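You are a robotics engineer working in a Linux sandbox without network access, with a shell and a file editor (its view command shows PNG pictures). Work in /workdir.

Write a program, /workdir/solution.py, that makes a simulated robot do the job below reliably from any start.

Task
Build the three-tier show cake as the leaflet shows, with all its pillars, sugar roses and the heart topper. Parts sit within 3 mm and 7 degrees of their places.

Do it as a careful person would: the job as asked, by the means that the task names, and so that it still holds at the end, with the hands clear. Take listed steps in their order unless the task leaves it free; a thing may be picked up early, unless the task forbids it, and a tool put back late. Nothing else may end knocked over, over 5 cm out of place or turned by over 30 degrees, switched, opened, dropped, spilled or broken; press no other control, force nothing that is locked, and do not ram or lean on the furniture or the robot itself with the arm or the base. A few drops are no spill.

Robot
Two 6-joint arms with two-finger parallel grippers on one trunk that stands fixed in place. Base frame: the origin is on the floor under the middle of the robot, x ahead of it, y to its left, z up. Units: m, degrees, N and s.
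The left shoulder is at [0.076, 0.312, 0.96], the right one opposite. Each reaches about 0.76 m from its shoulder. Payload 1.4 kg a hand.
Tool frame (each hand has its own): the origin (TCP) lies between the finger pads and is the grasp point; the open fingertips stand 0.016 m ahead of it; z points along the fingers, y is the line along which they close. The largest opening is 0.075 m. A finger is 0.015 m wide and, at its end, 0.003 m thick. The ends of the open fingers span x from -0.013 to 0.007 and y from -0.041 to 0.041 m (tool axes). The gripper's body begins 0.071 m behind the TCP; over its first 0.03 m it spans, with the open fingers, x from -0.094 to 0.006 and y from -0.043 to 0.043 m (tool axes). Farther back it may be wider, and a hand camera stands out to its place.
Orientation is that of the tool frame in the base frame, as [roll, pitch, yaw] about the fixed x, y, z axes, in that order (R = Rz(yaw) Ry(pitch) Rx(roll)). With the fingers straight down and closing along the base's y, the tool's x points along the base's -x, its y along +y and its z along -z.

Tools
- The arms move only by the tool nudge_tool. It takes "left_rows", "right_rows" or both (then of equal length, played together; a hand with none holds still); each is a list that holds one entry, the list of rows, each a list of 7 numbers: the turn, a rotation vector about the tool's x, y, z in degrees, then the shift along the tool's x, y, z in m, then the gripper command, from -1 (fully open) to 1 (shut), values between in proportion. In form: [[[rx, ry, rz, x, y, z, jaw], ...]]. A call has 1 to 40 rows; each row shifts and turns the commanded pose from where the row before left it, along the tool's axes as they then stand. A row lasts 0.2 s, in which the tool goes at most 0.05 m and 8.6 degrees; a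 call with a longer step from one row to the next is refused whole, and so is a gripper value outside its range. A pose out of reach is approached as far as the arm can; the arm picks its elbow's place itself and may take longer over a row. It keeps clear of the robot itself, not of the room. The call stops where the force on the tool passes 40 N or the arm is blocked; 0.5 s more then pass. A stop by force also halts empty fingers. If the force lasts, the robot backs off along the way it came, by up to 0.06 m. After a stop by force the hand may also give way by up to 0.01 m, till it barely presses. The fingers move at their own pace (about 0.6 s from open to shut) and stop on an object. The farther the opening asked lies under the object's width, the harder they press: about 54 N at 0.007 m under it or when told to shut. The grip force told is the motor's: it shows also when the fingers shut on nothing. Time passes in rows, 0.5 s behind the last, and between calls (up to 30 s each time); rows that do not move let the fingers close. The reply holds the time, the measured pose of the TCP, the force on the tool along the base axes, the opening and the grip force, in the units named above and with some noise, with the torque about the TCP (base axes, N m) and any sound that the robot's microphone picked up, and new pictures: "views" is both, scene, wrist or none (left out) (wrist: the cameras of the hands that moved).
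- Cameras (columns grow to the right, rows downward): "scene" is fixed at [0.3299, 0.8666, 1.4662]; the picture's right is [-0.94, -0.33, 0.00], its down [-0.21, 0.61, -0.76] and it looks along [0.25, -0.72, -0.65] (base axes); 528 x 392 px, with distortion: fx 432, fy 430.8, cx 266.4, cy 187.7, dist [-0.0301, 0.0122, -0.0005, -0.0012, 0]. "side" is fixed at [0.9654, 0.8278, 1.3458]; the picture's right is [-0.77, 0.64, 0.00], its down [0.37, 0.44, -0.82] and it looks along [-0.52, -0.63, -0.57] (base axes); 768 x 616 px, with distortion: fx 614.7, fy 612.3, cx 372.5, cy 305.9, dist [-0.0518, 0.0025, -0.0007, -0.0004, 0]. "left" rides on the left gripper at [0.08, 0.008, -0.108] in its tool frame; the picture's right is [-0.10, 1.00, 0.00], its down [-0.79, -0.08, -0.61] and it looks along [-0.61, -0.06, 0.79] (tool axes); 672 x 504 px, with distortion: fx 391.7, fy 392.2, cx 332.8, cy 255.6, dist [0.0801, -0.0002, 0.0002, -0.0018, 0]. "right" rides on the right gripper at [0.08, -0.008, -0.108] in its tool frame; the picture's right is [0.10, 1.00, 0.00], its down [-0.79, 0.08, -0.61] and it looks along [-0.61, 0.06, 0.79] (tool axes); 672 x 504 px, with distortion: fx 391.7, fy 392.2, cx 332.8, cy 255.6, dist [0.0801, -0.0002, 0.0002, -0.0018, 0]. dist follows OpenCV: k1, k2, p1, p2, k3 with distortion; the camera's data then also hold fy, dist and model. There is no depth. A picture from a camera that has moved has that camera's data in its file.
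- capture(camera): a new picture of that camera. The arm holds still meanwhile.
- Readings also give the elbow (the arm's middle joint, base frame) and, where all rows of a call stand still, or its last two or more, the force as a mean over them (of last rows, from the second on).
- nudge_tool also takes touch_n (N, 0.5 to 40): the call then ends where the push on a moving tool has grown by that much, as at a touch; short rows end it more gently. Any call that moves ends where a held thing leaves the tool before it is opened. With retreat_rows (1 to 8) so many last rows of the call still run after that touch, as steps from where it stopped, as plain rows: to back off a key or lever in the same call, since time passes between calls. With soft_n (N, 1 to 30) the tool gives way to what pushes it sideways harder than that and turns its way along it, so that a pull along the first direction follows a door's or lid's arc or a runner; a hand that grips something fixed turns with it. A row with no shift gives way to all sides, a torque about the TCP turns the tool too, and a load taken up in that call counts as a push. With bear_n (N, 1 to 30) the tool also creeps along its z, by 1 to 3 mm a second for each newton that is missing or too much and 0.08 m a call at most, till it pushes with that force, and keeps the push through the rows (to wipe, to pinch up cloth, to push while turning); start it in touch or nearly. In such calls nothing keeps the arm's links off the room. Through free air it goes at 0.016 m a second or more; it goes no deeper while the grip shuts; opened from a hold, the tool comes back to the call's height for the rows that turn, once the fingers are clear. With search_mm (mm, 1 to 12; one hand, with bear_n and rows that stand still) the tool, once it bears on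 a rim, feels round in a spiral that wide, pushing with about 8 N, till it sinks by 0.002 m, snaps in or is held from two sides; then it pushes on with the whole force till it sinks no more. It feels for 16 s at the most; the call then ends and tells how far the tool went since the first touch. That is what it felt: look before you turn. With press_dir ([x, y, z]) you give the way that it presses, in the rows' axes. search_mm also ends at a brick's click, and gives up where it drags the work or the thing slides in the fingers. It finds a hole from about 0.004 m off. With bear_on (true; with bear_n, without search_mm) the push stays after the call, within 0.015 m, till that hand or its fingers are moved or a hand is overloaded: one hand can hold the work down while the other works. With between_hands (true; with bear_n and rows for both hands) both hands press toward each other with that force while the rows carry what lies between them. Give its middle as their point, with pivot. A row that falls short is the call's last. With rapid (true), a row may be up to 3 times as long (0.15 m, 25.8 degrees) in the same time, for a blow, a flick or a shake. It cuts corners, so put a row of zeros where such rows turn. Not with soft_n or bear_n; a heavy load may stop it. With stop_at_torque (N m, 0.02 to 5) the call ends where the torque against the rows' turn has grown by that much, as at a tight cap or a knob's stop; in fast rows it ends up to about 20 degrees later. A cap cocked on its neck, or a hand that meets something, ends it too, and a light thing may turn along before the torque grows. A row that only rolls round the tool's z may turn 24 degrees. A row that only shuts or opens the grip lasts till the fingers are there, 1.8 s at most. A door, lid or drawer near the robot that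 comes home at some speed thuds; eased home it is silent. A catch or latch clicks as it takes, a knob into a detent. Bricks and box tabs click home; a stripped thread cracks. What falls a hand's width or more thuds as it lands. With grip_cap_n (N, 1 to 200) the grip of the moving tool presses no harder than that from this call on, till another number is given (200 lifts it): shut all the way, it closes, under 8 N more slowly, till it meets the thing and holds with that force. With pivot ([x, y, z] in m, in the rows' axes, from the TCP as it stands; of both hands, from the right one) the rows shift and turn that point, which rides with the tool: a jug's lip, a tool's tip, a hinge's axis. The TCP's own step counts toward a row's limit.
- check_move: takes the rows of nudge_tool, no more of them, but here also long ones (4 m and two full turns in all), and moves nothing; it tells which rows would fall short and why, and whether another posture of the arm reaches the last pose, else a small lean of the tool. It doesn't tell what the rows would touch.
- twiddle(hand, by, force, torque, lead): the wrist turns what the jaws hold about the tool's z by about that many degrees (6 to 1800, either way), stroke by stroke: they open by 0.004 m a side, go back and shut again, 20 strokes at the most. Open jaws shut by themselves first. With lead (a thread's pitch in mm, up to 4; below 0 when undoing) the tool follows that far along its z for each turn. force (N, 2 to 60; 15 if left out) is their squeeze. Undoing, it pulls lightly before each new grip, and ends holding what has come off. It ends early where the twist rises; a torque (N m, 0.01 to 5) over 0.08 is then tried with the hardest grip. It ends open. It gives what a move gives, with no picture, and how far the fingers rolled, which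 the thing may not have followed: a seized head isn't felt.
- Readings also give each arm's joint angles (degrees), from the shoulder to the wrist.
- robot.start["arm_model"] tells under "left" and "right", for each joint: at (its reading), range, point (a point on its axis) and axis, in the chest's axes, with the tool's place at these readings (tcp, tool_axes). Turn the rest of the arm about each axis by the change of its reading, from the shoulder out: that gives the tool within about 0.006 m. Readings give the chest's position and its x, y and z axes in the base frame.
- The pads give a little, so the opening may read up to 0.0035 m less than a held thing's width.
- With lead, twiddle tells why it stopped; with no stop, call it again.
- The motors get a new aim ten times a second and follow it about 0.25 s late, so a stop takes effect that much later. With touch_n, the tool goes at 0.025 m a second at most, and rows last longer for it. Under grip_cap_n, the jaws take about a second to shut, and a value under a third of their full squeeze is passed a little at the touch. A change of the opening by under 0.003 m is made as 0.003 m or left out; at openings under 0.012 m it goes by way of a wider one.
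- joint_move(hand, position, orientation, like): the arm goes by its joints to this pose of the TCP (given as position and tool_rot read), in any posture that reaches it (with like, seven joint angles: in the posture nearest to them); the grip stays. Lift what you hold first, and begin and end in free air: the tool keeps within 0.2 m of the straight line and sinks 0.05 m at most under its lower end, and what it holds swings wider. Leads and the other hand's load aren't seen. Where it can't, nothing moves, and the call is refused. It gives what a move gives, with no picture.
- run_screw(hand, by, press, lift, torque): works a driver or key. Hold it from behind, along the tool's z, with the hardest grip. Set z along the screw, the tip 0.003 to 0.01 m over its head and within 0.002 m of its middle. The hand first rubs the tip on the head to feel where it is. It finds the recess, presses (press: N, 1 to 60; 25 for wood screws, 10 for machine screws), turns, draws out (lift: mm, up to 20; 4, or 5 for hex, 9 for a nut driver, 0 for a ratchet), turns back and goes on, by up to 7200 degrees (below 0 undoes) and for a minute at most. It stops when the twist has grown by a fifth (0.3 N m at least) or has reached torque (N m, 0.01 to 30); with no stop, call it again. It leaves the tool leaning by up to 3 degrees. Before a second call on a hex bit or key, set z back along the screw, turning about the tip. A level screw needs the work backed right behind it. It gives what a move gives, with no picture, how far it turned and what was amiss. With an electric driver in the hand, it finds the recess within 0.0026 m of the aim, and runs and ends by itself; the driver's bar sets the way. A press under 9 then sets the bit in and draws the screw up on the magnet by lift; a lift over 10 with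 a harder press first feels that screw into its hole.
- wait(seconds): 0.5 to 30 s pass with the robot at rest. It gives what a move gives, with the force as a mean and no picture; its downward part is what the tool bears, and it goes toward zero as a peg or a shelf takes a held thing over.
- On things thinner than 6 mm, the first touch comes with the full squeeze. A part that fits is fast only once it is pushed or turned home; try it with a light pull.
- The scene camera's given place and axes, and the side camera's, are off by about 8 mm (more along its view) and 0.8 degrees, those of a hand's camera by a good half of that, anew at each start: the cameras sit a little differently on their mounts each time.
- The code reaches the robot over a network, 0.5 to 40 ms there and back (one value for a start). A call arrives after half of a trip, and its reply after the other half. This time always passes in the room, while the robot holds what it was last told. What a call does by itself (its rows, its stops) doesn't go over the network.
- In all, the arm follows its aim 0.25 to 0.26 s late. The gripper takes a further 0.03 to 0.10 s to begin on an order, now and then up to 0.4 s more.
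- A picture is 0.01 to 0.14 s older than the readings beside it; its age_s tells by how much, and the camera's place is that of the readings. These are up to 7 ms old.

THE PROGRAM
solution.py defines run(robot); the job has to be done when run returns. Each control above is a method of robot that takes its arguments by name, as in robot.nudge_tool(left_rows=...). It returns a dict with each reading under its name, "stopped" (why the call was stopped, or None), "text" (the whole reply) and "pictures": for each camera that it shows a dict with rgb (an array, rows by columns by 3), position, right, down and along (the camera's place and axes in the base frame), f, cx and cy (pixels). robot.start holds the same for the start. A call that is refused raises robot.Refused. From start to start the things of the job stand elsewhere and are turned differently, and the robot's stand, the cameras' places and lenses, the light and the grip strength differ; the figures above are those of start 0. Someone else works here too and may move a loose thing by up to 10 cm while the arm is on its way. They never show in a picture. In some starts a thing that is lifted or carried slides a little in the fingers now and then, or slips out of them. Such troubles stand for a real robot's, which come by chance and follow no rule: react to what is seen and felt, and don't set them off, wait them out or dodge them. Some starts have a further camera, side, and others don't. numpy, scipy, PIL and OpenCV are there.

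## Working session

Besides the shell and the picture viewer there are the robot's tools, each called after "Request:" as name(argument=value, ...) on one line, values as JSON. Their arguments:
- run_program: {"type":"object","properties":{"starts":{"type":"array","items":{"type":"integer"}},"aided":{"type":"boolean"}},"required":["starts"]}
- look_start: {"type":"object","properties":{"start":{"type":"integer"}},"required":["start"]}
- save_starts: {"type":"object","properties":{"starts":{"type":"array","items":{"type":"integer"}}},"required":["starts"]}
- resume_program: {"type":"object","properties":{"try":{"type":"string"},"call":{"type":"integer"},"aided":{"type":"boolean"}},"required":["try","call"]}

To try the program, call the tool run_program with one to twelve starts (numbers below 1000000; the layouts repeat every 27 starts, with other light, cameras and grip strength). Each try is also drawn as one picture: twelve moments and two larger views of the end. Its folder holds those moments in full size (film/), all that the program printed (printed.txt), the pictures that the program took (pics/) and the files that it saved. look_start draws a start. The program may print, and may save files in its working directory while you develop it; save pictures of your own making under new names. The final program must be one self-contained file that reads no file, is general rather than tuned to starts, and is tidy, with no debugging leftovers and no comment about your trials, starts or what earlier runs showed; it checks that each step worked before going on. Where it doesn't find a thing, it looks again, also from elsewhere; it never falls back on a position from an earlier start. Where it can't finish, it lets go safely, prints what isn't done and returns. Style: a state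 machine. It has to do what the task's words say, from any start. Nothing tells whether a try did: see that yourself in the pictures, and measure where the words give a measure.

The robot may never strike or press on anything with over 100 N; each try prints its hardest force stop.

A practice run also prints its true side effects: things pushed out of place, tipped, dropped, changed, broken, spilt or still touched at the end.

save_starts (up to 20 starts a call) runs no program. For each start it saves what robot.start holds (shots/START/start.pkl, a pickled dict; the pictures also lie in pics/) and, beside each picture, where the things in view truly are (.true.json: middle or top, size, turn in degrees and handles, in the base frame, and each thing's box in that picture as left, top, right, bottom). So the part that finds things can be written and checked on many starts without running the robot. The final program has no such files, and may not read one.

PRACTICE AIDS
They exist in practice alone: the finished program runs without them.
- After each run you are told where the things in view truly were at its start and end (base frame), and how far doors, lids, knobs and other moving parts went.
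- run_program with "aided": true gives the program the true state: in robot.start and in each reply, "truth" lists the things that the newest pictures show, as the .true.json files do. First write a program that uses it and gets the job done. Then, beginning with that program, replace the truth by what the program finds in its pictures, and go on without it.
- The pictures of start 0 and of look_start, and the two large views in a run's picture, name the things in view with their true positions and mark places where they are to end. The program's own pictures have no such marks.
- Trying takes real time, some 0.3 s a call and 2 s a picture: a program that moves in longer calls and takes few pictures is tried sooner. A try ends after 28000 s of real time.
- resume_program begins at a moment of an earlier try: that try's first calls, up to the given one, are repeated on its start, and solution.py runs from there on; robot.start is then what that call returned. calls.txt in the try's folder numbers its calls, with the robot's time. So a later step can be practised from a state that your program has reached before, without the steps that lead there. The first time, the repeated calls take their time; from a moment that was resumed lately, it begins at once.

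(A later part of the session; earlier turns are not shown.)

```bash
cd /workdir && wc -l src/* dev/*.py dev/*.sh && cat src/60_hand*
```

```text
   177 src/10_geometry.py
   197 src/20_shapes.py
   141 src/25_parts.py
    95 src/30_picture.py
   124 src/40_belief.py
   179 src/50_sight.py
   172 src/55_things.py
   162 src/60_hand.py
   155 src/70_plan.py
   142 src/80_bench.py
   224 src/90_build.py
    66 dev/arm0.py
    24 dev/armerr.py
    23 dev/armerr2.py
    18 dev/back1.py
     9 dev/back2.py
    23 dev/cal1.py
    13 dev/cal2.py
    13 dev/crop.py
    20 dev/e1.py
    26 dev/e2.py
    30 dev/e3.py
    34 dev/e4.py
    21 dev/e5.py
     8 dev/edit.py
    28 dev/fing0.py
    15 dev/fric.py
    57 dev/kin.py
    22 dev/lib.py
    19 dev/mont.py
    12 dev/mount80.py
    13 dev/ov.py
    37 dev/plan1.py
    20 dev/plan2.py
     9 dev/plan3.py
    15 dev/plan4.py
    20 dev/plan5.py
    25 dev/reach1.py
    31 dev/reach2.py
    39 dev/reach3.py
    19 dev/reach4.py
    66 dev/refine.py
    15 dev/refine2.py
    35 dev/refine3.py
    50 dev/scene.py
    31 dev/stiff.py
    21 dev/t1.py
    16 dev/t2.py
    27 dev/util.py
    90 dev/wrap.py
     3 dev/build.sh
     3 dev/tail.sh
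  2834 total


# ---------------------------------------------------------------- the arms

class Trouble(Exception):
    """A step didn't work."""


class Hand:
    """One arm with its gripper and camera. Poses given to it are true ones, not read ones."""
    SLACK = spread(1.5, 0.25)
    LINK_RADIUS = 42 * MM
    FRICTION = np.radians([0.12, 0.4, 0.15, 0.2, 0.25, 0.15])
    MOST_LEAD = np.radians([0.8, 1.5, 1.5, 2.0, 2.0, 1.5])
    STIFFNESS = np.array([75, 75, 75, 11, 11, 11.0])

    def __init__(self, robot, belief, side):
        self.robot, self.belief, self.side = robot, belief, side
        self.chain = Chain(robot.start, side)
        self.joints = Joints(belief, self.chain)
        self.tool = Body(belief, 'tool', self.joints, np.eye(4), self.SLACK)
        self.reading = self.chain.tool
        self.take_readings(robot.start)
        self.command, self.opening, self.home, self.load = self.reading, self.gap, self.angles, None
        self.burden, self.bearing = 0.0, np.zeros(6)
        self.mount = inverse(self.reading) @ Picture(robot.start['pictures'][side]).read_pose
        self.camera = Body(belief, 'camera', self.tool, self.mount, spread((2.6, 2.8, 5.5), 0.4))
        self.palm_shapes, self.palm_balls = (palm_shape(), camera_shape(self.mount[:3, 3])), palm_balls(self.mount[:3, 3])
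        self.finger_shapes = {sign: finger_shape(sign, (sign > 0) == (side == 'left')) for sign in (-1, 1)}
        self.bones = [(1, *self.chain.points[1:3]), (2, *self.chain.points[2:4]), (3, self.chain.points[3], self.chain.wrist)]
        corners = np.array(list(itertools.product((-1, 1), repeat=3))) * self.LINK_RADIUS * 0.85
        self.bone_shapes = [Shape([], [Hull(np.r_[first + corners, last + corners] / MM)]) for _, first, last in self.bones]

    @property
    def angles(self):
        return self.joints.angles

    def take_readings(self, reply):
        rotation = Rotation.from_euler('xyz', reply[self.side + '_tool_rot'], degrees=True).as_matrix()
        self.gap, self.squeeze = reply[self.side + '_finger_gap'], reply[self.side + '_grip_force']
        self.force = np.array(reply[self.side + '_contact_force'])
        self.note_pose(frame(rotation, reply[self.side + '_position']))

    def note_pose(self, reading):
        """What pictures told of the arm's slack holds the less the farther it moves."""
        distance, angle = apart(self.reading, reading)
        keep = np.exp(-distance / 0.12 - angle / 40)
        self.belief.forget(self.tool.slot, self.SLACK, keep)
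        self.tool.value = blend(np.eye(4), self.tool.value, keep)
        angles = self.chain.solve(reading)
        self.reading = reading
        if np.isfinite(angles).all():
            self.joints.angles = angles

    def picture(self):
        picture = Picture(self.robot.capture(camera=self.side)['pictures'][self.side])
        self.note_pose(picture.read_pose @ inverse(self.mount))
        return picture

    def solve(self, goals):
        """Joint readings at which the tool truly stands at these poses."""
        return self.chain.solve(inverse(self.joints.stand) @ goals @ inverse(self.tool.value)) - self.joints.value

    def pose_at(self, angles):
        return self.joints.links(angles)[..., 5, :, :] @ self.chain.tool @ self.tool.value

    def solids(self, angles=None):
        """The arm's shapes, now or in another posture; the two fingers and the palm come first."""
        tool = self.tool if angles is None else Solid(None, self.pose_at(angles), None)
        links = self.joints.links(self.angles if angles is None else angles)
        return ([Solid(tool, offset(y=sign * self.gap / 2), shape, 1.5 * MM) for sign, shape in self.finger_shapes.items()]
                + [Solid(tool, np.eye(4), shape, 3 * MM) for shape in self.palm_shapes]
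                + [Solid(None, links[bone[0]], shape, 5 * MM) for bone, shape in zip(self.bones, self.bone_shapes)])

    def balls(self, angles, gap):
        """For each posture the centres of balls that cover the arm and its load, their radii and wanted clearances."""
        finger = finger_balls() + (0, gap / 2, 0, 0, 0)
        rows = np.r_[finger, finger * (1, -1, 1, 1, 1), self.palm_balls]
        if self.load:
            points = apply(self.load.value, self.load.corners)
            rows = np.r_[rows, np.c_[points, np.tile((0, 3 * MM), (len(points), 1))]]
        links = self.joints.links(angles)
        centres = [apply(links[:, 5] @ self.chain.tool @ self.tool.value, rows[:, :3])]
        for (link, first, last), shares in zip(self.bones, ((0.7,), np.arange(0, 1, 0.2), (0.0, 1.0))):
            centres.append(apply(links[:, link], first + np.outer(shares, last - first)))
        centres = np.concatenate(centres, 1)
        extra = np.ones(centres.shape[1] - len(rows))
        return centres, np.r_[rows[:, 3], extra * self.LINK_RADIUS], np.r_[rows[:, 4], extra * 12 * MM]

    def sag(self, angles):
        """By how much the joints give under the weight that the hand bears."""
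        if not self.burden:
            return np.zeros_like(angles)
        links = self.chain.links(angles)
        arms = (links[..., 5:, :, :] @ self.chain.tool @ self.load.value)[..., :3, 3] - links[..., :3, 3]
        arms -= rotate(links[..., :3, :3], self.chain.points)
        return self.burden * np.cross(rotate(links[..., :3, :3], self.chain.axes), arms)[..., 2] / self.STIFFNESS

    def play(self, poses, **options):
        """Sends the arm through poses as its motors read them, one for each row."""
        jaw = float(np.clip(1 - 2 * self.opening / OPEN, -1, 1))
        for first in range(0, len(poses), 40):
            steps = inverse(np.array([self.command, *poses[first:first + 40]])[:-1]) @ poses[first:first + 40]
            rows = np.c_[turn_vector(steps[:, :3, :3]) / DEG, steps[:, :3, 3], np.full(len(steps), jaw)]
            reply = self.robot.nudge_tool(**{self.side + '_rows': [rows.tolist()]}, views='none', **options)
            self.command = poses[first:first + 40][-1]
            self.take_readings(reply)
            distance, angle = apart(self.command, self.reading)
            if reply['stopped'] or distance > 45 * MM or angle > 10:
                self.command, self.bearing = self.reading, np.zeros(6)
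                raise Trouble(f'the {self.side} arm stopped: {reply["stopped"] or "it lags behind"}')

    def take_new_aim(self):
        """After a stop the arm's aim is unknown; this sets it to where the arm stands."""
        angles = np.insert(self.angles / DEG, 2, 0.0)
        orientation = Rotation.from_matrix(self.reading[:3, :3]).as_euler('xyz', degrees=True)
        self.command, self.bearing = self.reading, np.zeros(6)
        self.take_readings(self.robot.joint_move(hand=self.side, position=self.reading[:3, 3].tolist(),
                                                 orientation=orientation.tolist(), like=angles.tolist()))

    @staticmethod
    def stepped(first, last, pace, swing=7.0):
        distance, angle = apart(first, last)
        count = int(max(distance / pace, angle / swing)) + 1
        return blend(first, last, np.arange(1, count + 1) / count)

    def follow(self, postures):
        """Moves straight in joint space through the postures."""
        pace, swing = (25 * MM, 6.0) if self.load else (40 * MM, 8.0)
        poses = [self.command]
        for first, last in zip([self.angles, *postures], postures):
            fine = np.linspace(first, last, int(np.abs(last - first).max() / DEG) + 2)
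            fine = self.chain.forward(np.clip(fine + self.sag(fine), self.chain.low - 4 * DEG, self.chain.high))
            for pose, following in zip(fine[1:], [*fine[2:], None]):
                if following is None or max(np.divide(apart(poses[-1], following), (pace, swing))) > 1:
                    poses.extend(self.stepped(poses[-1], pose, 45 * MM, 8.4))
        self.bearing = self.sag(postures[-1])
        self.play(np.array(poses[1:] + poses[-1:] * 3))

    def slide(self, goal, pace=12 * MM, **options):
        """Moves straight to a pose, leading each joint by as much as its friction holds it back."""
        angles = self.solve(goal)
        if self.chain.leeway(angles) < -4:
            raise Trouble(f'a pose lies out of the {self.side} arm\'s reach')
        way, lead = np.sign(angles - self.angles), np.nan_to_num(self.chain.solve(self.command) - self.angles - self.bearing)
        needed = way * np.clip(way * lead, self.FRICTION, self.MOST_LEAD)
        lead = lead + (needed - lead) * smooth_step(np.abs(angles - self.angles), 0.04 * DEG, 0.2 * DEG)
        self.bearing = self.sag(angles)
        aim = self.chain.forward(np.clip(angles + lead + self.bearing, self.chain.low - 4 * DEG, self.chain.high))
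        self.play(np.r_[self.stepped(self.command, aim, pace), [aim] * 2], **options)

    def settle(self, goal, across=0.6 * MM, height=1.2 * MM, pace=12 * MM, rounds=7):
        """Slides again and again until the readings say that the tool is there."""
        for _ in range(rounds):
            miss = goal[:3, 3] - self.tool.pose[:3, 3]
            if length(miss[:2]) < across and abs(miss[2]) < height and apart(goal, self.tool.pose)[1] < 1:
                return
            self.slide(goal, pace)

    def grip(self, opening, force=None):
        self.opening = opening
        self.play(np.array([self.command] * (3 if force else 1)), **({'grip_cap_n': force} if force else {}))
```

```bash
cd /workdir && cat src/90_build*
```

```text
# ---------------------------------------------------------------- the job

class Builder:
    """The state machine: each state does one step, checks it and names the next state."""

    def __init__(self, robot):
        self.bench = bench = Bench(robot)
        steps = (('red rose', bench.large, [CENTRE], LARGE_HEIGHT),
                 ('pink rose', bench.large, ROSE_SPOTS, LARGE_HEIGHT),
                 ('long pillar', bench.large, LONG_PILLAR_SPOTS, LARGE_HEIGHT),
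                 ('medium tier', bench.large, [CENTRE], LARGE_HEIGHT + LONG_PILLAR),
                 ('yellow rose', bench.medium, [CENTRE], MEDIUM_HEIGHT),
                 ('short pillar', bench.medium, SHORT_PILLAR_SPOTS, MEDIUM_HEIGHT),
                 ('small tier', bench.medium, [CENTRE], MEDIUM_HEIGHT + SHORT_PILLAR),
                 ('heart', bench.small, [CENTRE], SMALL_HEIGHT))
        self.seats = [Seat(name, support, spot, height) for name, support, spots, height in steps for spot in spots]
        self.plan = self.post = None
        self.misses = self.troubles = 0

    def run(self):
        state = self.survey
        while state:
            try:
                state = state()
            except Trouble as trouble:
                print(trouble)
                self.troubles += 1
                state = self.recover if self.troubles < 4 else None

    def recover(self):
        hand = self.hand
        if hand.load:
            return None
        hand.grip(OPEN)
        hand.slide(self.part.approach(hand.tool.pose))
        self.bench.lose(self.base_of(self.part))
        self.bench.lose(self.bench.large)
        return self.survey

    @property
    def hand(self):
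        return self.plan.hand

    @property
    def watcher(self):
        return self.bench.other(self.plan.hand)

    @property
    def part(self):
        return self.plan.part

    @staticmethod
    def base_of(solid):
        while solid.parent:
            solid = solid.parent
        return solid

    def look(self, hand, standing):
        """Takes a picture and fits a standing thing and the held part to it; tells whether each was made out."""
        bench = self.bench
        sight = bench.sight(hand)
        found = bench.track(sight, self.base_of(standing), bench.STANDING)
        return found, bool(self.hand.load) and bench.track(sight, self.part, bench.HELD, 0.62, 0.14)

    def survey(self):
        bench = self.bench
        bench.survey([thing.pose[:2, 3] for thing in bench.missing if self.plan] + bench.SURVEY)
        if bench.missing:
            raise Trouble('not found: ' + ', '.join(thing.name for thing in bench.missing))
        return self.choose

    def choose(self):
        bench = self.bench
        seat = next((seat for seat in self.seats if not seat.part), None)
        if not seat:
            return self.finish
        plans = []
        for part in bench.parts:
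            if part.name == seat.name and part.seat not in self.seats:
                spare = [place for place in part.seat.parent.seats if place.part in (None, part)] if part.seat else []
                plans.append(plan_transfer(bench.hands, part, seat, spare, bench.obstacles(part)))
        self.plan = min(plans, key=lambda plan: plan.cost)
        if not np.isfinite(self.plan.cost):
            raise Trouble(f'no hand can bring the {seat.name} to its place')
        return self.find_pegs if self.part is bench.small and not bench.small.pegs_seen else self.post_watcher

    def find_pegs(self):
        """The small tier's turn shows only in its pegs, from nearly level with the table."""
        bench, tier = self.bench, self.part
        hand = bench.hands[int(tier.pose[1, 3] < 0)]
        ring = apply(tier.pose, np.c_[ring_of(length(np.array(tier.peg_spots[0])), range(0, 360, 20)), np.full(18, -7 * MM)])
        if not bench.view(hand, ring, (4, 2, 6, 9), 0.19):
            raise Trouble('no view of the pegs')
        sight = bench.sight(hand)
        tier.pegs_seen = bench.track(sight, tier, [spread((2, 2, 0), (0, 0, 30))])
        return self.choose

    def reach(self):
        hand, part, plan = self.hand, self.part, self.plan
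        hand.opening = part.opening
        self.bench.travel(hand, hand.solve(part.approach(part.pose @ plan.grip)))
        expected = part.pose
        if not self.look(hand, part)[0]:
            raise Trouble(f'the {part.name} is not to be seen')
        return self.choose if apart(expected, part.pose)[0] > 15 * MM else self.grasp

    def watch(self):
        """The other hand's camera takes up a view of the seat from the side."""
        hand, part, plan = self.hand, self.part, self.plan
        seated, grasp = plan.rest() @ plan.grip, part.pose @ plan.grip
        hovering = moved(seated, (part.peg + 7 * MM) * UP)
        future = [hand.solids(hand.solve(pose)) for pose in (hovering, seated, part.approach(seated), grasp, part.approach(grasp))]
        heights, elevations, distance = ((2, 9), (4, 0, 8, 12), 0.25) if isinstance(part, Tier) else ((2, 9, 17, 26), (25, 15, 35, 5), 0.2)
        targets = np.concatenate([apply(plan.rest(part.peg + height * MM), part.peg_tips) for height in heights])
        self.bench.view(self.watcher, targets, elevations, distance, sum(future, []), future[0], (hovering @ hand.camera.value)[:3, 3])
        self.post = self.watcher.angles

    def post_watcher(self):
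        self.watch()
        expected = self.plan.seat.pose
        if not self.look(self.watcher, self.plan.seat)[0]:
            raise Trouble(f'the place of the {self.part.name} is not to be seen')
        return self.choose if apart(expected, self.plan.seat.pose)[0] > 15 * MM else self.reach

    def grasp(self):
        hand, part, plan = self.hand, self.part, self.plan
        for share in (0.0, *part.stages):
            grasp, tolerance = part.pose @ plan.grip, 1.2 * MM if share else 2.5 * MM
            hand.settle(blend(part.approach(grasp), grasp, share), tolerance, tolerance, rounds=4)
            if share:
                self.look(hand, part)
        hand.settle(part.pose @ plan.grip, 1.2 * MM, rounds=3)
        hand.grip(0.0, part.squeeze)
        if abs(hand.gap - part.width) > 9 * MM:
            raise Trouble(f'the fingers missed the {part.name}')
        for riser in self.bench.risers:
            if riser.parent is part:
                riser.parent, riser.value = None, riser.pose
        self.lifted = part.pose
        part.ride_in(hand, plan.grip, plan.hold)
        return self.lift

    def lift(self):
        hand, part = self.hand, self.part
        start, hand.burden = hand.tool.pose, part.weight
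        sunk = self.lifted[2, 3] - part.pose[2, 3]
        for height in (0.5 * part.peg, part.peg + HOVER):
            hand.slide(moved(start, (height + sunk) * UP), 8 * MM)
        for rack in self.bench.racks:
            rack.show_empty_holes()
        self.bench.track(self.bench.sight(hand), part, self.bench.HELD[1:], 0.62, 0.14)
        self.misses = 0
        return self.carry

    def carry(self):
        self.bench.travel(self.hand, self.hand.solve(self.plan.carried(self.part.peg + HOVER)))
        if length(self.watcher.angles - self.post) > 0.05:
            self.watch()
        return self.align

    def align(self):
        hand, part, plan = self.hand, self.part, self.plan
        height = part.peg + 7 * MM
        for _ in range(6):
            if not any([self.look(camera, plan.seat)[0] for camera in (self.watcher, hand)]):
                raise Trouble(f'the place of the {part.name} is not to be seen')
            miss = apply(part.pose, part.peg_tips) - apply(plan.rest(height), part.peg_tips)
            if length(miss[:, :2]).max() < 1.5 * MM and np.abs(miss[:, 2]).max() < 3 * MM:
                return self.insert
            hand.settle(plan.carried(height), 1 * MM, 2 * MM, rounds=5)
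        raise Trouble(f'the {part.name} does not come to rest over its place')

    def insert(self):
        hand, part, plan = self.hand, self.part, self.plan
        hand.settle(plan.carried(part.peg + 3 * MM), 0.8 * MM, 2 * MM, rounds=4)
        for height in (part.peg - 6 * MM, part.peg / 3, -1.5 * MM):
            for _ in range(3):
                hand.slide(plan.carried(height), 4 * MM)
                above = part.pose[2, 3] - plan.rest(height)[2, 3]
                if above < 2.5 * MM:
                    break
            if above > 3.5 * MM:
                return self.aim_again
        self.look(self.watcher, plan.seat)
        return self.release

    def aim_again(self):
        """The peg stands on something: see where, then lift it off."""
        hand, part, plan = self.hand, self.part, self.plan
        self.misses += 1
        if self.misses > 4:
            raise Trouble(f'the {part.name} does not go in')
        part.loosen(spread((1.5, 0.5, 1.5), (2, 3, 1)))
        hand.tool.loosen(hand.SLACK)
        for camera in (self.watcher, hand):
            self.look(camera, plan.seat)
        hand.slide(moved(hand.tool.pose, (plan.rest(part.peg + 7 * MM) - part.pose)[2, 3] * UP), 4 * MM)
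        return self.align

    def release(self):
        hand, part, plan = self.hand, self.part, self.plan
        grasp, hand.burden = hand.tool.pose, 0.0
        if part.weight:
            hand.slide(grasp)
        hand.grip(part.opening)
        hand.load = None
        part.rest_on(plan.seat, yaw_of(inverse(plan.seat.pose) @ part.pose))
        hand.settle(grasp, 1 * MM, 1.5 * MM, rounds=3)
        for share in part.stages:
            hand.slide(blend(grasp, part.approach(grasp), share))
        for rack in self.bench.racks:
            rack.show_empty_holes()
        self.look(self.watcher, plan.seat)
        return self.choose

    def finish(self):
        for hand in self.bench.hands:
            self.bench.travel(hand, hand.home)


def run(robot):
    Builder(robot).run()
```

```bash
cd /workdir && cat src/70_plan* src/80_bench*
```

```text
# ---------------------------------------------------------------- planning

def fixture(*boxes):
    return Solid(None, np.eye(4), Shape([], [Hull.box(*spans) for spans in boxes]))


TABLE_TOP = fixture(((400, 1500), (-1000, 1000), (0, TABLE / MM)))
TRUNK = fixture(((-150, 150), (-450, 450), (0, 865)), ((-100, 60), (-60, 60), (0, 1600)))
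BOUNDS = fixture(((800, 1500), (-1000, 1000), (0, 1600)), ((-300, 1500), (680, 1000), (0, 1600)),
                 ((-300, 1500), (-1000, -680), (0, 1600)))
ROOM = [TABLE_TOP, TRUNK, BOUNDS]
HOVER = 18 * MM


def clearance(hand, angles, gap, obstacles, margin=0.0):
    """For each posture the arm's least clearance, as a multiple of the wanted one (3 at the most)."""
    centres, radii, needs = hand.balls(np.atleast_2d(angles), gap)
    ratio = np.full(centres.shape[:2], 3.0)
    for solid in obstacles:
        local = apply(inverse(solid.pose), centres)
        wanted = np.maximum(needs, margin) + 8 * solid.halo
        for hull in solid.shape.hulls:
            rows, balls = np.nonzero(length(local - hull.middle) < hull.radius + radii + 3 * wanted)
            room = hull.distance(local[rows, balls]) - radii[balls]
            ratio[rows, balls] = np.minimum(ratio[rows, balls], room / wanted[balls])
    return ratio.min(1)


def strain(hand, poses, gap, obstacles, margin=0.0, least_leeway=5.0):
    """What it costs the arm to stand at each pose: much near a joint's end or an obstacle."""
    angles = hand.solve(poses.reshape(-1, 4, 4))
    leeway = hand.chain.leeway(angles)
    cost, within = np.full(len(angles), np.inf), leeway > least_leeway
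    if within.any():
        room = clearance(hand, angles[within], gap, obstacles, margin)
        cost[within] = (np.where(room > 0.5, np.maximum(1.6 - room, 0) ** 2 * 4, np.inf)
                        + 3 * np.maximum(1 - leeway[within] / 30, 0) ** 2)
    return cost.reshape(poses.shape[:-2])


def handling_cost(hand, part, pose, grips, cost, obstacles):
    """Adds what it costs to come to each grip of a part at this pose with open fingers, and to lift it."""
    grasps, across = pose @ grips, -pose[1, 3] * np.sign(hand.chain.points[0, 1])
    cost, approach = cost + 100 * max(across, 0) ** 2, part.approach(grasps)
    stages = ((grasps, part.opening), (approach, part.opening), (moved(grasps, (part.peg + HOVER) * UP), part.width),
              (moved(grasps, (approach - grasps)[..., :3, 3] / 2), part.opening))
    for poses, gap in stages:
        possible = np.isfinite(cost)
        cost[possible] += strain(hand, poses[possible], gap, obstacles, least_leeway=part.least_leeway) / 2
    return cost


def by_turn(taking, setting):
    """Costs of a transfer for each turn of the part on its new seat, each kind of grip and each side."""
    return np.array([taking + np.roll(setting, -turns, 1) for turns in range(len(AZIMUTHS))])


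class Transfer:
    """The cheapest way for a hand to take a part and set it on a seat; `onward` prices each turn that it may have there."""

    def __init__(self, hand, part, seat, taking, setting, onward):
        total = by_turn(taking, setting) + onward[:, None, None]
        turns, style, side = np.unravel_index(np.argmin(total), total.shape)
        self.hand, self.part, self.seat = hand, part, seat
        self.cost, self.grip, self.yaw = total[turns, style, side], part.grips()[0][style, side], AZIMUTHS[turns]
        self.hold = part.holds()[style, side]

    def rest(self, height=0.0):
        """The part's pose on the seat, or at a height over it."""
        return self.seat.pose @ frame(about_z(self.yaw), height * UP)

    def carried(self, height):
        """The tool's pose with the held part at a height over the seat."""
        return self.rest(height) @ inverse(self.part.value)


def plan_transfer(hands, part, seat, spare_seats, obstacles):
    """The first leg of the cheapest way to the seat: straight there, or to a spare seat for a new grip."""
    grips, grip_cost = part.grips()
    free = np.where(np.isfinite(grip_cost), 0, np.inf)
    fitting = np.where(AZIMUTHS % (360 / part.symmetry) == 0, 0, np.inf)
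    taking = {hand: handling_cost(hand, part, part.pose, grips, grip_cost, obstacles) for hand in hands}
    setting = {hand: handling_cost(hand, part, seat.pose, part.holds(), free, obstacles) for hand in hands}
    plans = [Transfer(hand, part, seat, taking[hand], setting[hand], fitting) for hand in hands]
    if min(plan.cost for plan in plans) > 8:
        rest = {hand: (by_turn(grip_cost, setting[hand]) + fitting[:, None, None]).min(0) for hand in hands}
        for spare in spare_seats:
            there = {hand: handling_cost(hand, part, spare.pose, grips, free, obstacles) for hand in hands}
            onward = np.min([by_turn(rest[hand], there[hand]).min((1, 2)) for hand in hands], 0) + 8
            plans += [Transfer(hand, part, spare, taking[hand], there[hand], onward) for hand in hands]
    return min(plans, key=lambda plan: plan.cost)


def plan_view(hand, targets, elevations, distance, obstacles, blockers, other_eye=None):
    """A posture from which the hand's camera sees the targets, across the line of sight of `other_eye`; or None."""
    aim = targets.mean(0)
    azimuth, elevation, scale, side, dip = combinations(range(-120, 121, 10), elevations, (0.85, 1, 1.2, 1.45),
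                                                        (-18, 0, 18), (17, 27))
    rotation = tool_rotation(azimuth + side, 90 - elevation - dip)
    eyes = aim - (distance * scale)[:, None] * tool_rotation(azimuth, 90 - elevation)[:, :, 2]
    poses = frame(rotation, eyes - rotate(rotation, hand.camera.value[:3, 3]))
    cost = (strain(hand, poses, OPEN, obstacles, 15 * MM) + 6 * np.log(scale) ** 2 + (side / 30) ** 2
            + np.abs(elevation - elevations[0]) / 20)
    cost += (azimuth / 40) ** 2 if other_eye is None else 4 * (unit(eyes - aim) @ unit(other_eye - aim)) ** 2
    angles = hand.solve(poses)
    cost += 0.5 * np.nan_to_num(length(angles - hand.angles))
    best, least = None, np.inf
    for i in np.argsort(cost)[:250]:
        if cost[i] >= least:
            break
        total = cost[i] + 8 * hidden(eyes[i], targets, blockers).mean()
        if total < least:
            best, least = angles[i], total
    return best


def plan_route(hand, goal, obstacles):
    """Postures to pass through on the way to the goal, clear of the obstacles; or None."""
    margin, gap = 18 * MM, max(hand.gap, hand.opening)
    if hand.chain.leeway(goal) < 1 or clearance(hand, goal, gap, obstacles)[0] < 0.4:
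        return None
    ends = hand.pose_at(np.array([hand.angles, goal]))
    end_room = 0.85 * clearance(hand, np.array([hand.angles, goal]), gap, obstacles, margin) - 0.1
    poses = blend(*ends, np.array([0, 0.5, 1]))
    inward = unit((hand.chain.points[0] - poses[:, :3, 3]) * (1, 1, 0))
    vias = [moved(poses, back * inward + rise * UP) for back in (0, 0.06, 0.14) for rise in (0, 0.04, 0.1, 0.18)]
    vias = np.r_[hand.solve(np.concatenate(vias)), [hand.home, (hand.home + goal) / 2, (hand.home + hand.angles) / 2]]
    vias = vias[hand.chain.leeway(vias) > 4]
    nodes = np.r_[[hand.angles, goal], vias[clearance(hand, vias, gap, obstacles, margin) > 0.6]]

    def passable(first, last):
        angles = np.linspace(first, last, int(np.abs(last - first).max() / (1.5 * DEG)) + 2)
        tools = hand.pose_at(angles)
        if isinstance(hand.load, Tier) and (tools @ hand.load.value)[:, 2, 2].min() < np.cos(15 * DEG):
            return False
        wanted = (end_room + length(tools[:, None, :3, 3] - ends[:, :3, 3]) / (80 * MM)).min(1)
        return (clearance(hand, angles, gap, obstacles, margin) >= np.minimum(wanted, 1)).all()

    weights, checked = length(nodes[:, None] - nodes) + 0.15, set()
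    while True:
        previous = dijkstra(weights, indices=1, return_predecessors=True)[1]
        route = [0]
        while route[-1] > 1 or route == [0]:
            route.append(previous[route[-1]])
        if route[-1] < 0:
            return None
        for leg in zip(route, route[1:]):
            if leg not in checked and not passable(*nodes[list(leg)]):
                weights[leg] = weights[leg[::-1]] = np.inf
                break
            checked.add(leg)
        else:
            return list(nodes[route[1:]])


# ---------------------------------------------------------------- the bench

class Bench:
    """The things on the table as far as the pictures have shown them, and the hands that look at them."""
    GOOD, FAIR = 0.7, 0.52
    STANDING = [spread((shift, shift, 0), (0, 0, angle)) for shift, angle in ((0.4, 0.3), (5, 4), (50, 10))]
    UNKNOWN = [spread((130, 130, 0), (0, 0, 10))]
    HELD = [spread((0.3, 0.1, 0.3), (0.5, 0.8, 0.4)), spread((3, 0.5, 3), (4, 7, 2)), spread((8, 1, 8), (8, 20, 6))]
    SURVEY = [(0.55, 0.1), (0.55, -0.08), (0.53, 0.36), (0.53, -0.33), (0.66, 0.33), (0.66, -0.33), (0.45, 0.2), (0.45, -0.2)]
    UNSEEN = fixture(((400, 800), (-600, 600), (0, TABLE / MM + 110)))

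    def __init__(self, robot):
        self.belief = belief = Belief()
        self.hands = [Hand(robot, belief, side) for side in ('left', 'right')]
        self.large = Body(belief, 'large tier', None, offset(z=TABLE), ON_TABLE, large_shape())
        self.racks = pillars, flowers = Rack(belief, 'pillar rack', BIG_HOLE), Rack(belief, 'flower rack', SMALL_HOLE)
        self.medium = Tier(belief, 'medium tier', MEDIUM_SIZE, LONG_PILLAR_SPOTS, SHORT_PILLAR_SPOTS)
        self.small = Tier(belief, 'small tier', SMALL_SIZE, SHORT_PILLAR_SPOTS, [])
        self.risers = [Solid(tier, offset(z=-RISER_HEIGHT * MM), riser_shape()) for tier in (self.medium, self.small)]
        loose = [Pillar(belief, *kind) for kind in [('long pillar', LONG_PILLAR), ('short pillar', SHORT_PILLAR)] * 3]
        loose += [Heart(belief, kind) if kind == 'heart' else Rose(belief, kind)
                  for kind in ('red', 'pink', 'pink', 'yellow', 'heart', 'pink')]
        for part, seat in zip(loose, pillars.seats + flowers.seats):
            part.rest_on(seat, 0.0)
        self.parts = loose + [self.medium, self.small]
        self.missing = [self.large, *self.racks, self.medium, self.small]
        for hand in self.hands:
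            fingers = hand.solids()[:2]
            Sight(Picture(robot.start['pictures'][hand.side]), hand.camera, fingers).fit(fingers)

    @property
    def things(self):
        return [self.large, *self.racks, *self.parts]

    @property
    def solids(self):
        return [solid for solid in self.things + self.risers if not any(map(solid.rides_on, self.missing))]

    def lose(self, thing):
        if thing not in self.missing:
            self.missing.append(thing)

    def other(self, hand):
        return self.hands[hand is self.hands[0]]

    def obstacles(self, *but):
        return ROOM + [self.UNSEEN] * bool(self.missing) + [solid for solid in self.solids if solid not in but]

    def travel(self, hand, goal):
        """Takes an arm to a posture; the other arm makes way if it has to."""
        other = self.other(hand)
        route = plan_route(hand, goal, self.obstacles(hand.load) + other.solids())
        if route is None and not other.load and length(other.angles - other.home) > 0.1 and goal is not hand.home:
            self.travel(other, other.home)
            route = plan_route(hand, goal, self.obstacles(hand.load) + other.solids())
        if route is None:
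            raise Trouble(f'the {hand.side} arm finds no clear way')
        hand.follow(route)

    def view(self, hand, targets, elevations, distance, keep_clear=(), blockers=(), other_eye=None):
        """Takes the hand's camera to where it sees the targets; tells whether there is such a place."""
        goal = plan_view(hand, targets, elevations, distance, self.obstacles() + list(keep_clear),
                         self.solids + list(blockers), other_eye)
        if goal is not None:
            hand.opening = OPEN
            self.travel(hand, goal)
        return goal is not None

    def sight(self, hand):
        picture = hand.picture()
        return Sight(picture, hand.camera, self.solids + hand.solids()[:3] + self.other(hand).solids())

    def track(self, sight, thing, doubts, enough=GOOD, toll=0.09):
        """Fits a thing with all that it carries, giving it more and more play; tells whether it was made out."""
        family = [thing] + [part for part in self.parts if part.rides_on(thing) and part is not thing]
        start = best = self.belief.snapshot()
        best_share = self.FAIR
        for rung, doubt in enumerate(doubts):
            self.belief.restore(start)
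            thing.loosen(doubt)
            if doubt[5] > 8 * DEG and thing in (self.large, self.medium, self.small):
                sight.fit([thing], round_only=True)
                self.find_turn(sight, family)
            share = sight.fit(family)
            if share - toll * rung > best_share:
                best, best_share = self.belief.snapshot(), share - toll * rung
            if share > enough:
                break
        self.belief.restore(best)
        return best is not start

    def find_turn(self, sight, family):
        """Turns a cake about its axis to where its holes, its pegs and the parts on it fit best."""
        cake, start, turns = family[0], family[0].value, np.arange(-60, 60, 2.5)
        support = []
        for degrees in turns:
            cake.value = start @ frame(about_z(degrees))
            support.append(sight.support(family))
        cake.value = start @ frame(about_z(turns[np.argmax(np.array(support) - 0.002 * np.abs(turns))]))

    def survey(self, spots):
        """Looks down at places on the table, and again at what was only glimpsed, until nothing is missing."""
        spots = list(spots)
        for _ in range(len(spots) + 6):
            if not self.missing or not spots:
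                return
            x, y = spots.pop(0)
            hand = self.hands[int(y < 0)]
            if not self.view(hand, np.array([[x, y, TABLE + 0.03]]), (55, 45, 65), 0.4):
                continue
            sight = self.sight(hand)
            for thing in self.things:
                if not thing.parent and thing not in self.missing and self.in_view(sight, thing) > 0.5:
                    self.track(sight, thing, self.STANDING)
            for thing in list(self.missing):
                glimpse = self.discover(sight, thing, (x, y))
                if glimpse is not None and all(length(glimpse - spot) > 0.06 for spot in [(x, y), *spots]):
                    spots.append(glimpse)

    @staticmethod
    def in_view(sight, thing):
        """Which share of a thing's outline lies in the picture and clear of the arms."""
        points = sight.outline(thing, 7.0).points
        arms = [solid for solid in sight.solids if solid.halo]
        return np.mean(sight.picture.holds(sight.pixels(points)) & ~hidden(sight.eye, points, arms))

    def discover(self, sight, thing, spot):
        """Searches a picture for a missing thing; tells its place if too little of it shows to be sure."""
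        start = self.belief.snapshot()
        thing.attach(None, frame(thing.value[:3, :3], (*spot, thing.value[2, 3])), ON_TABLE)
        family = [solid for solid in self.things if solid.rides_on(thing)]
        sight.solids += family
        glimpse = thing.pose[:2, 3] if self.track(sight, thing, self.UNKNOWN) else None
        if (glimpse is not None and self.in_view(sight, thing) > 0.55
                and np.mean([sight.shares.get(body, 0) > self.FAIR for body in family]) > 0.7):
            self.missing.remove(thing)
            return None
        del sight.solids[-len(family):]
        self.belief.restore(start)
        return glimpse
```

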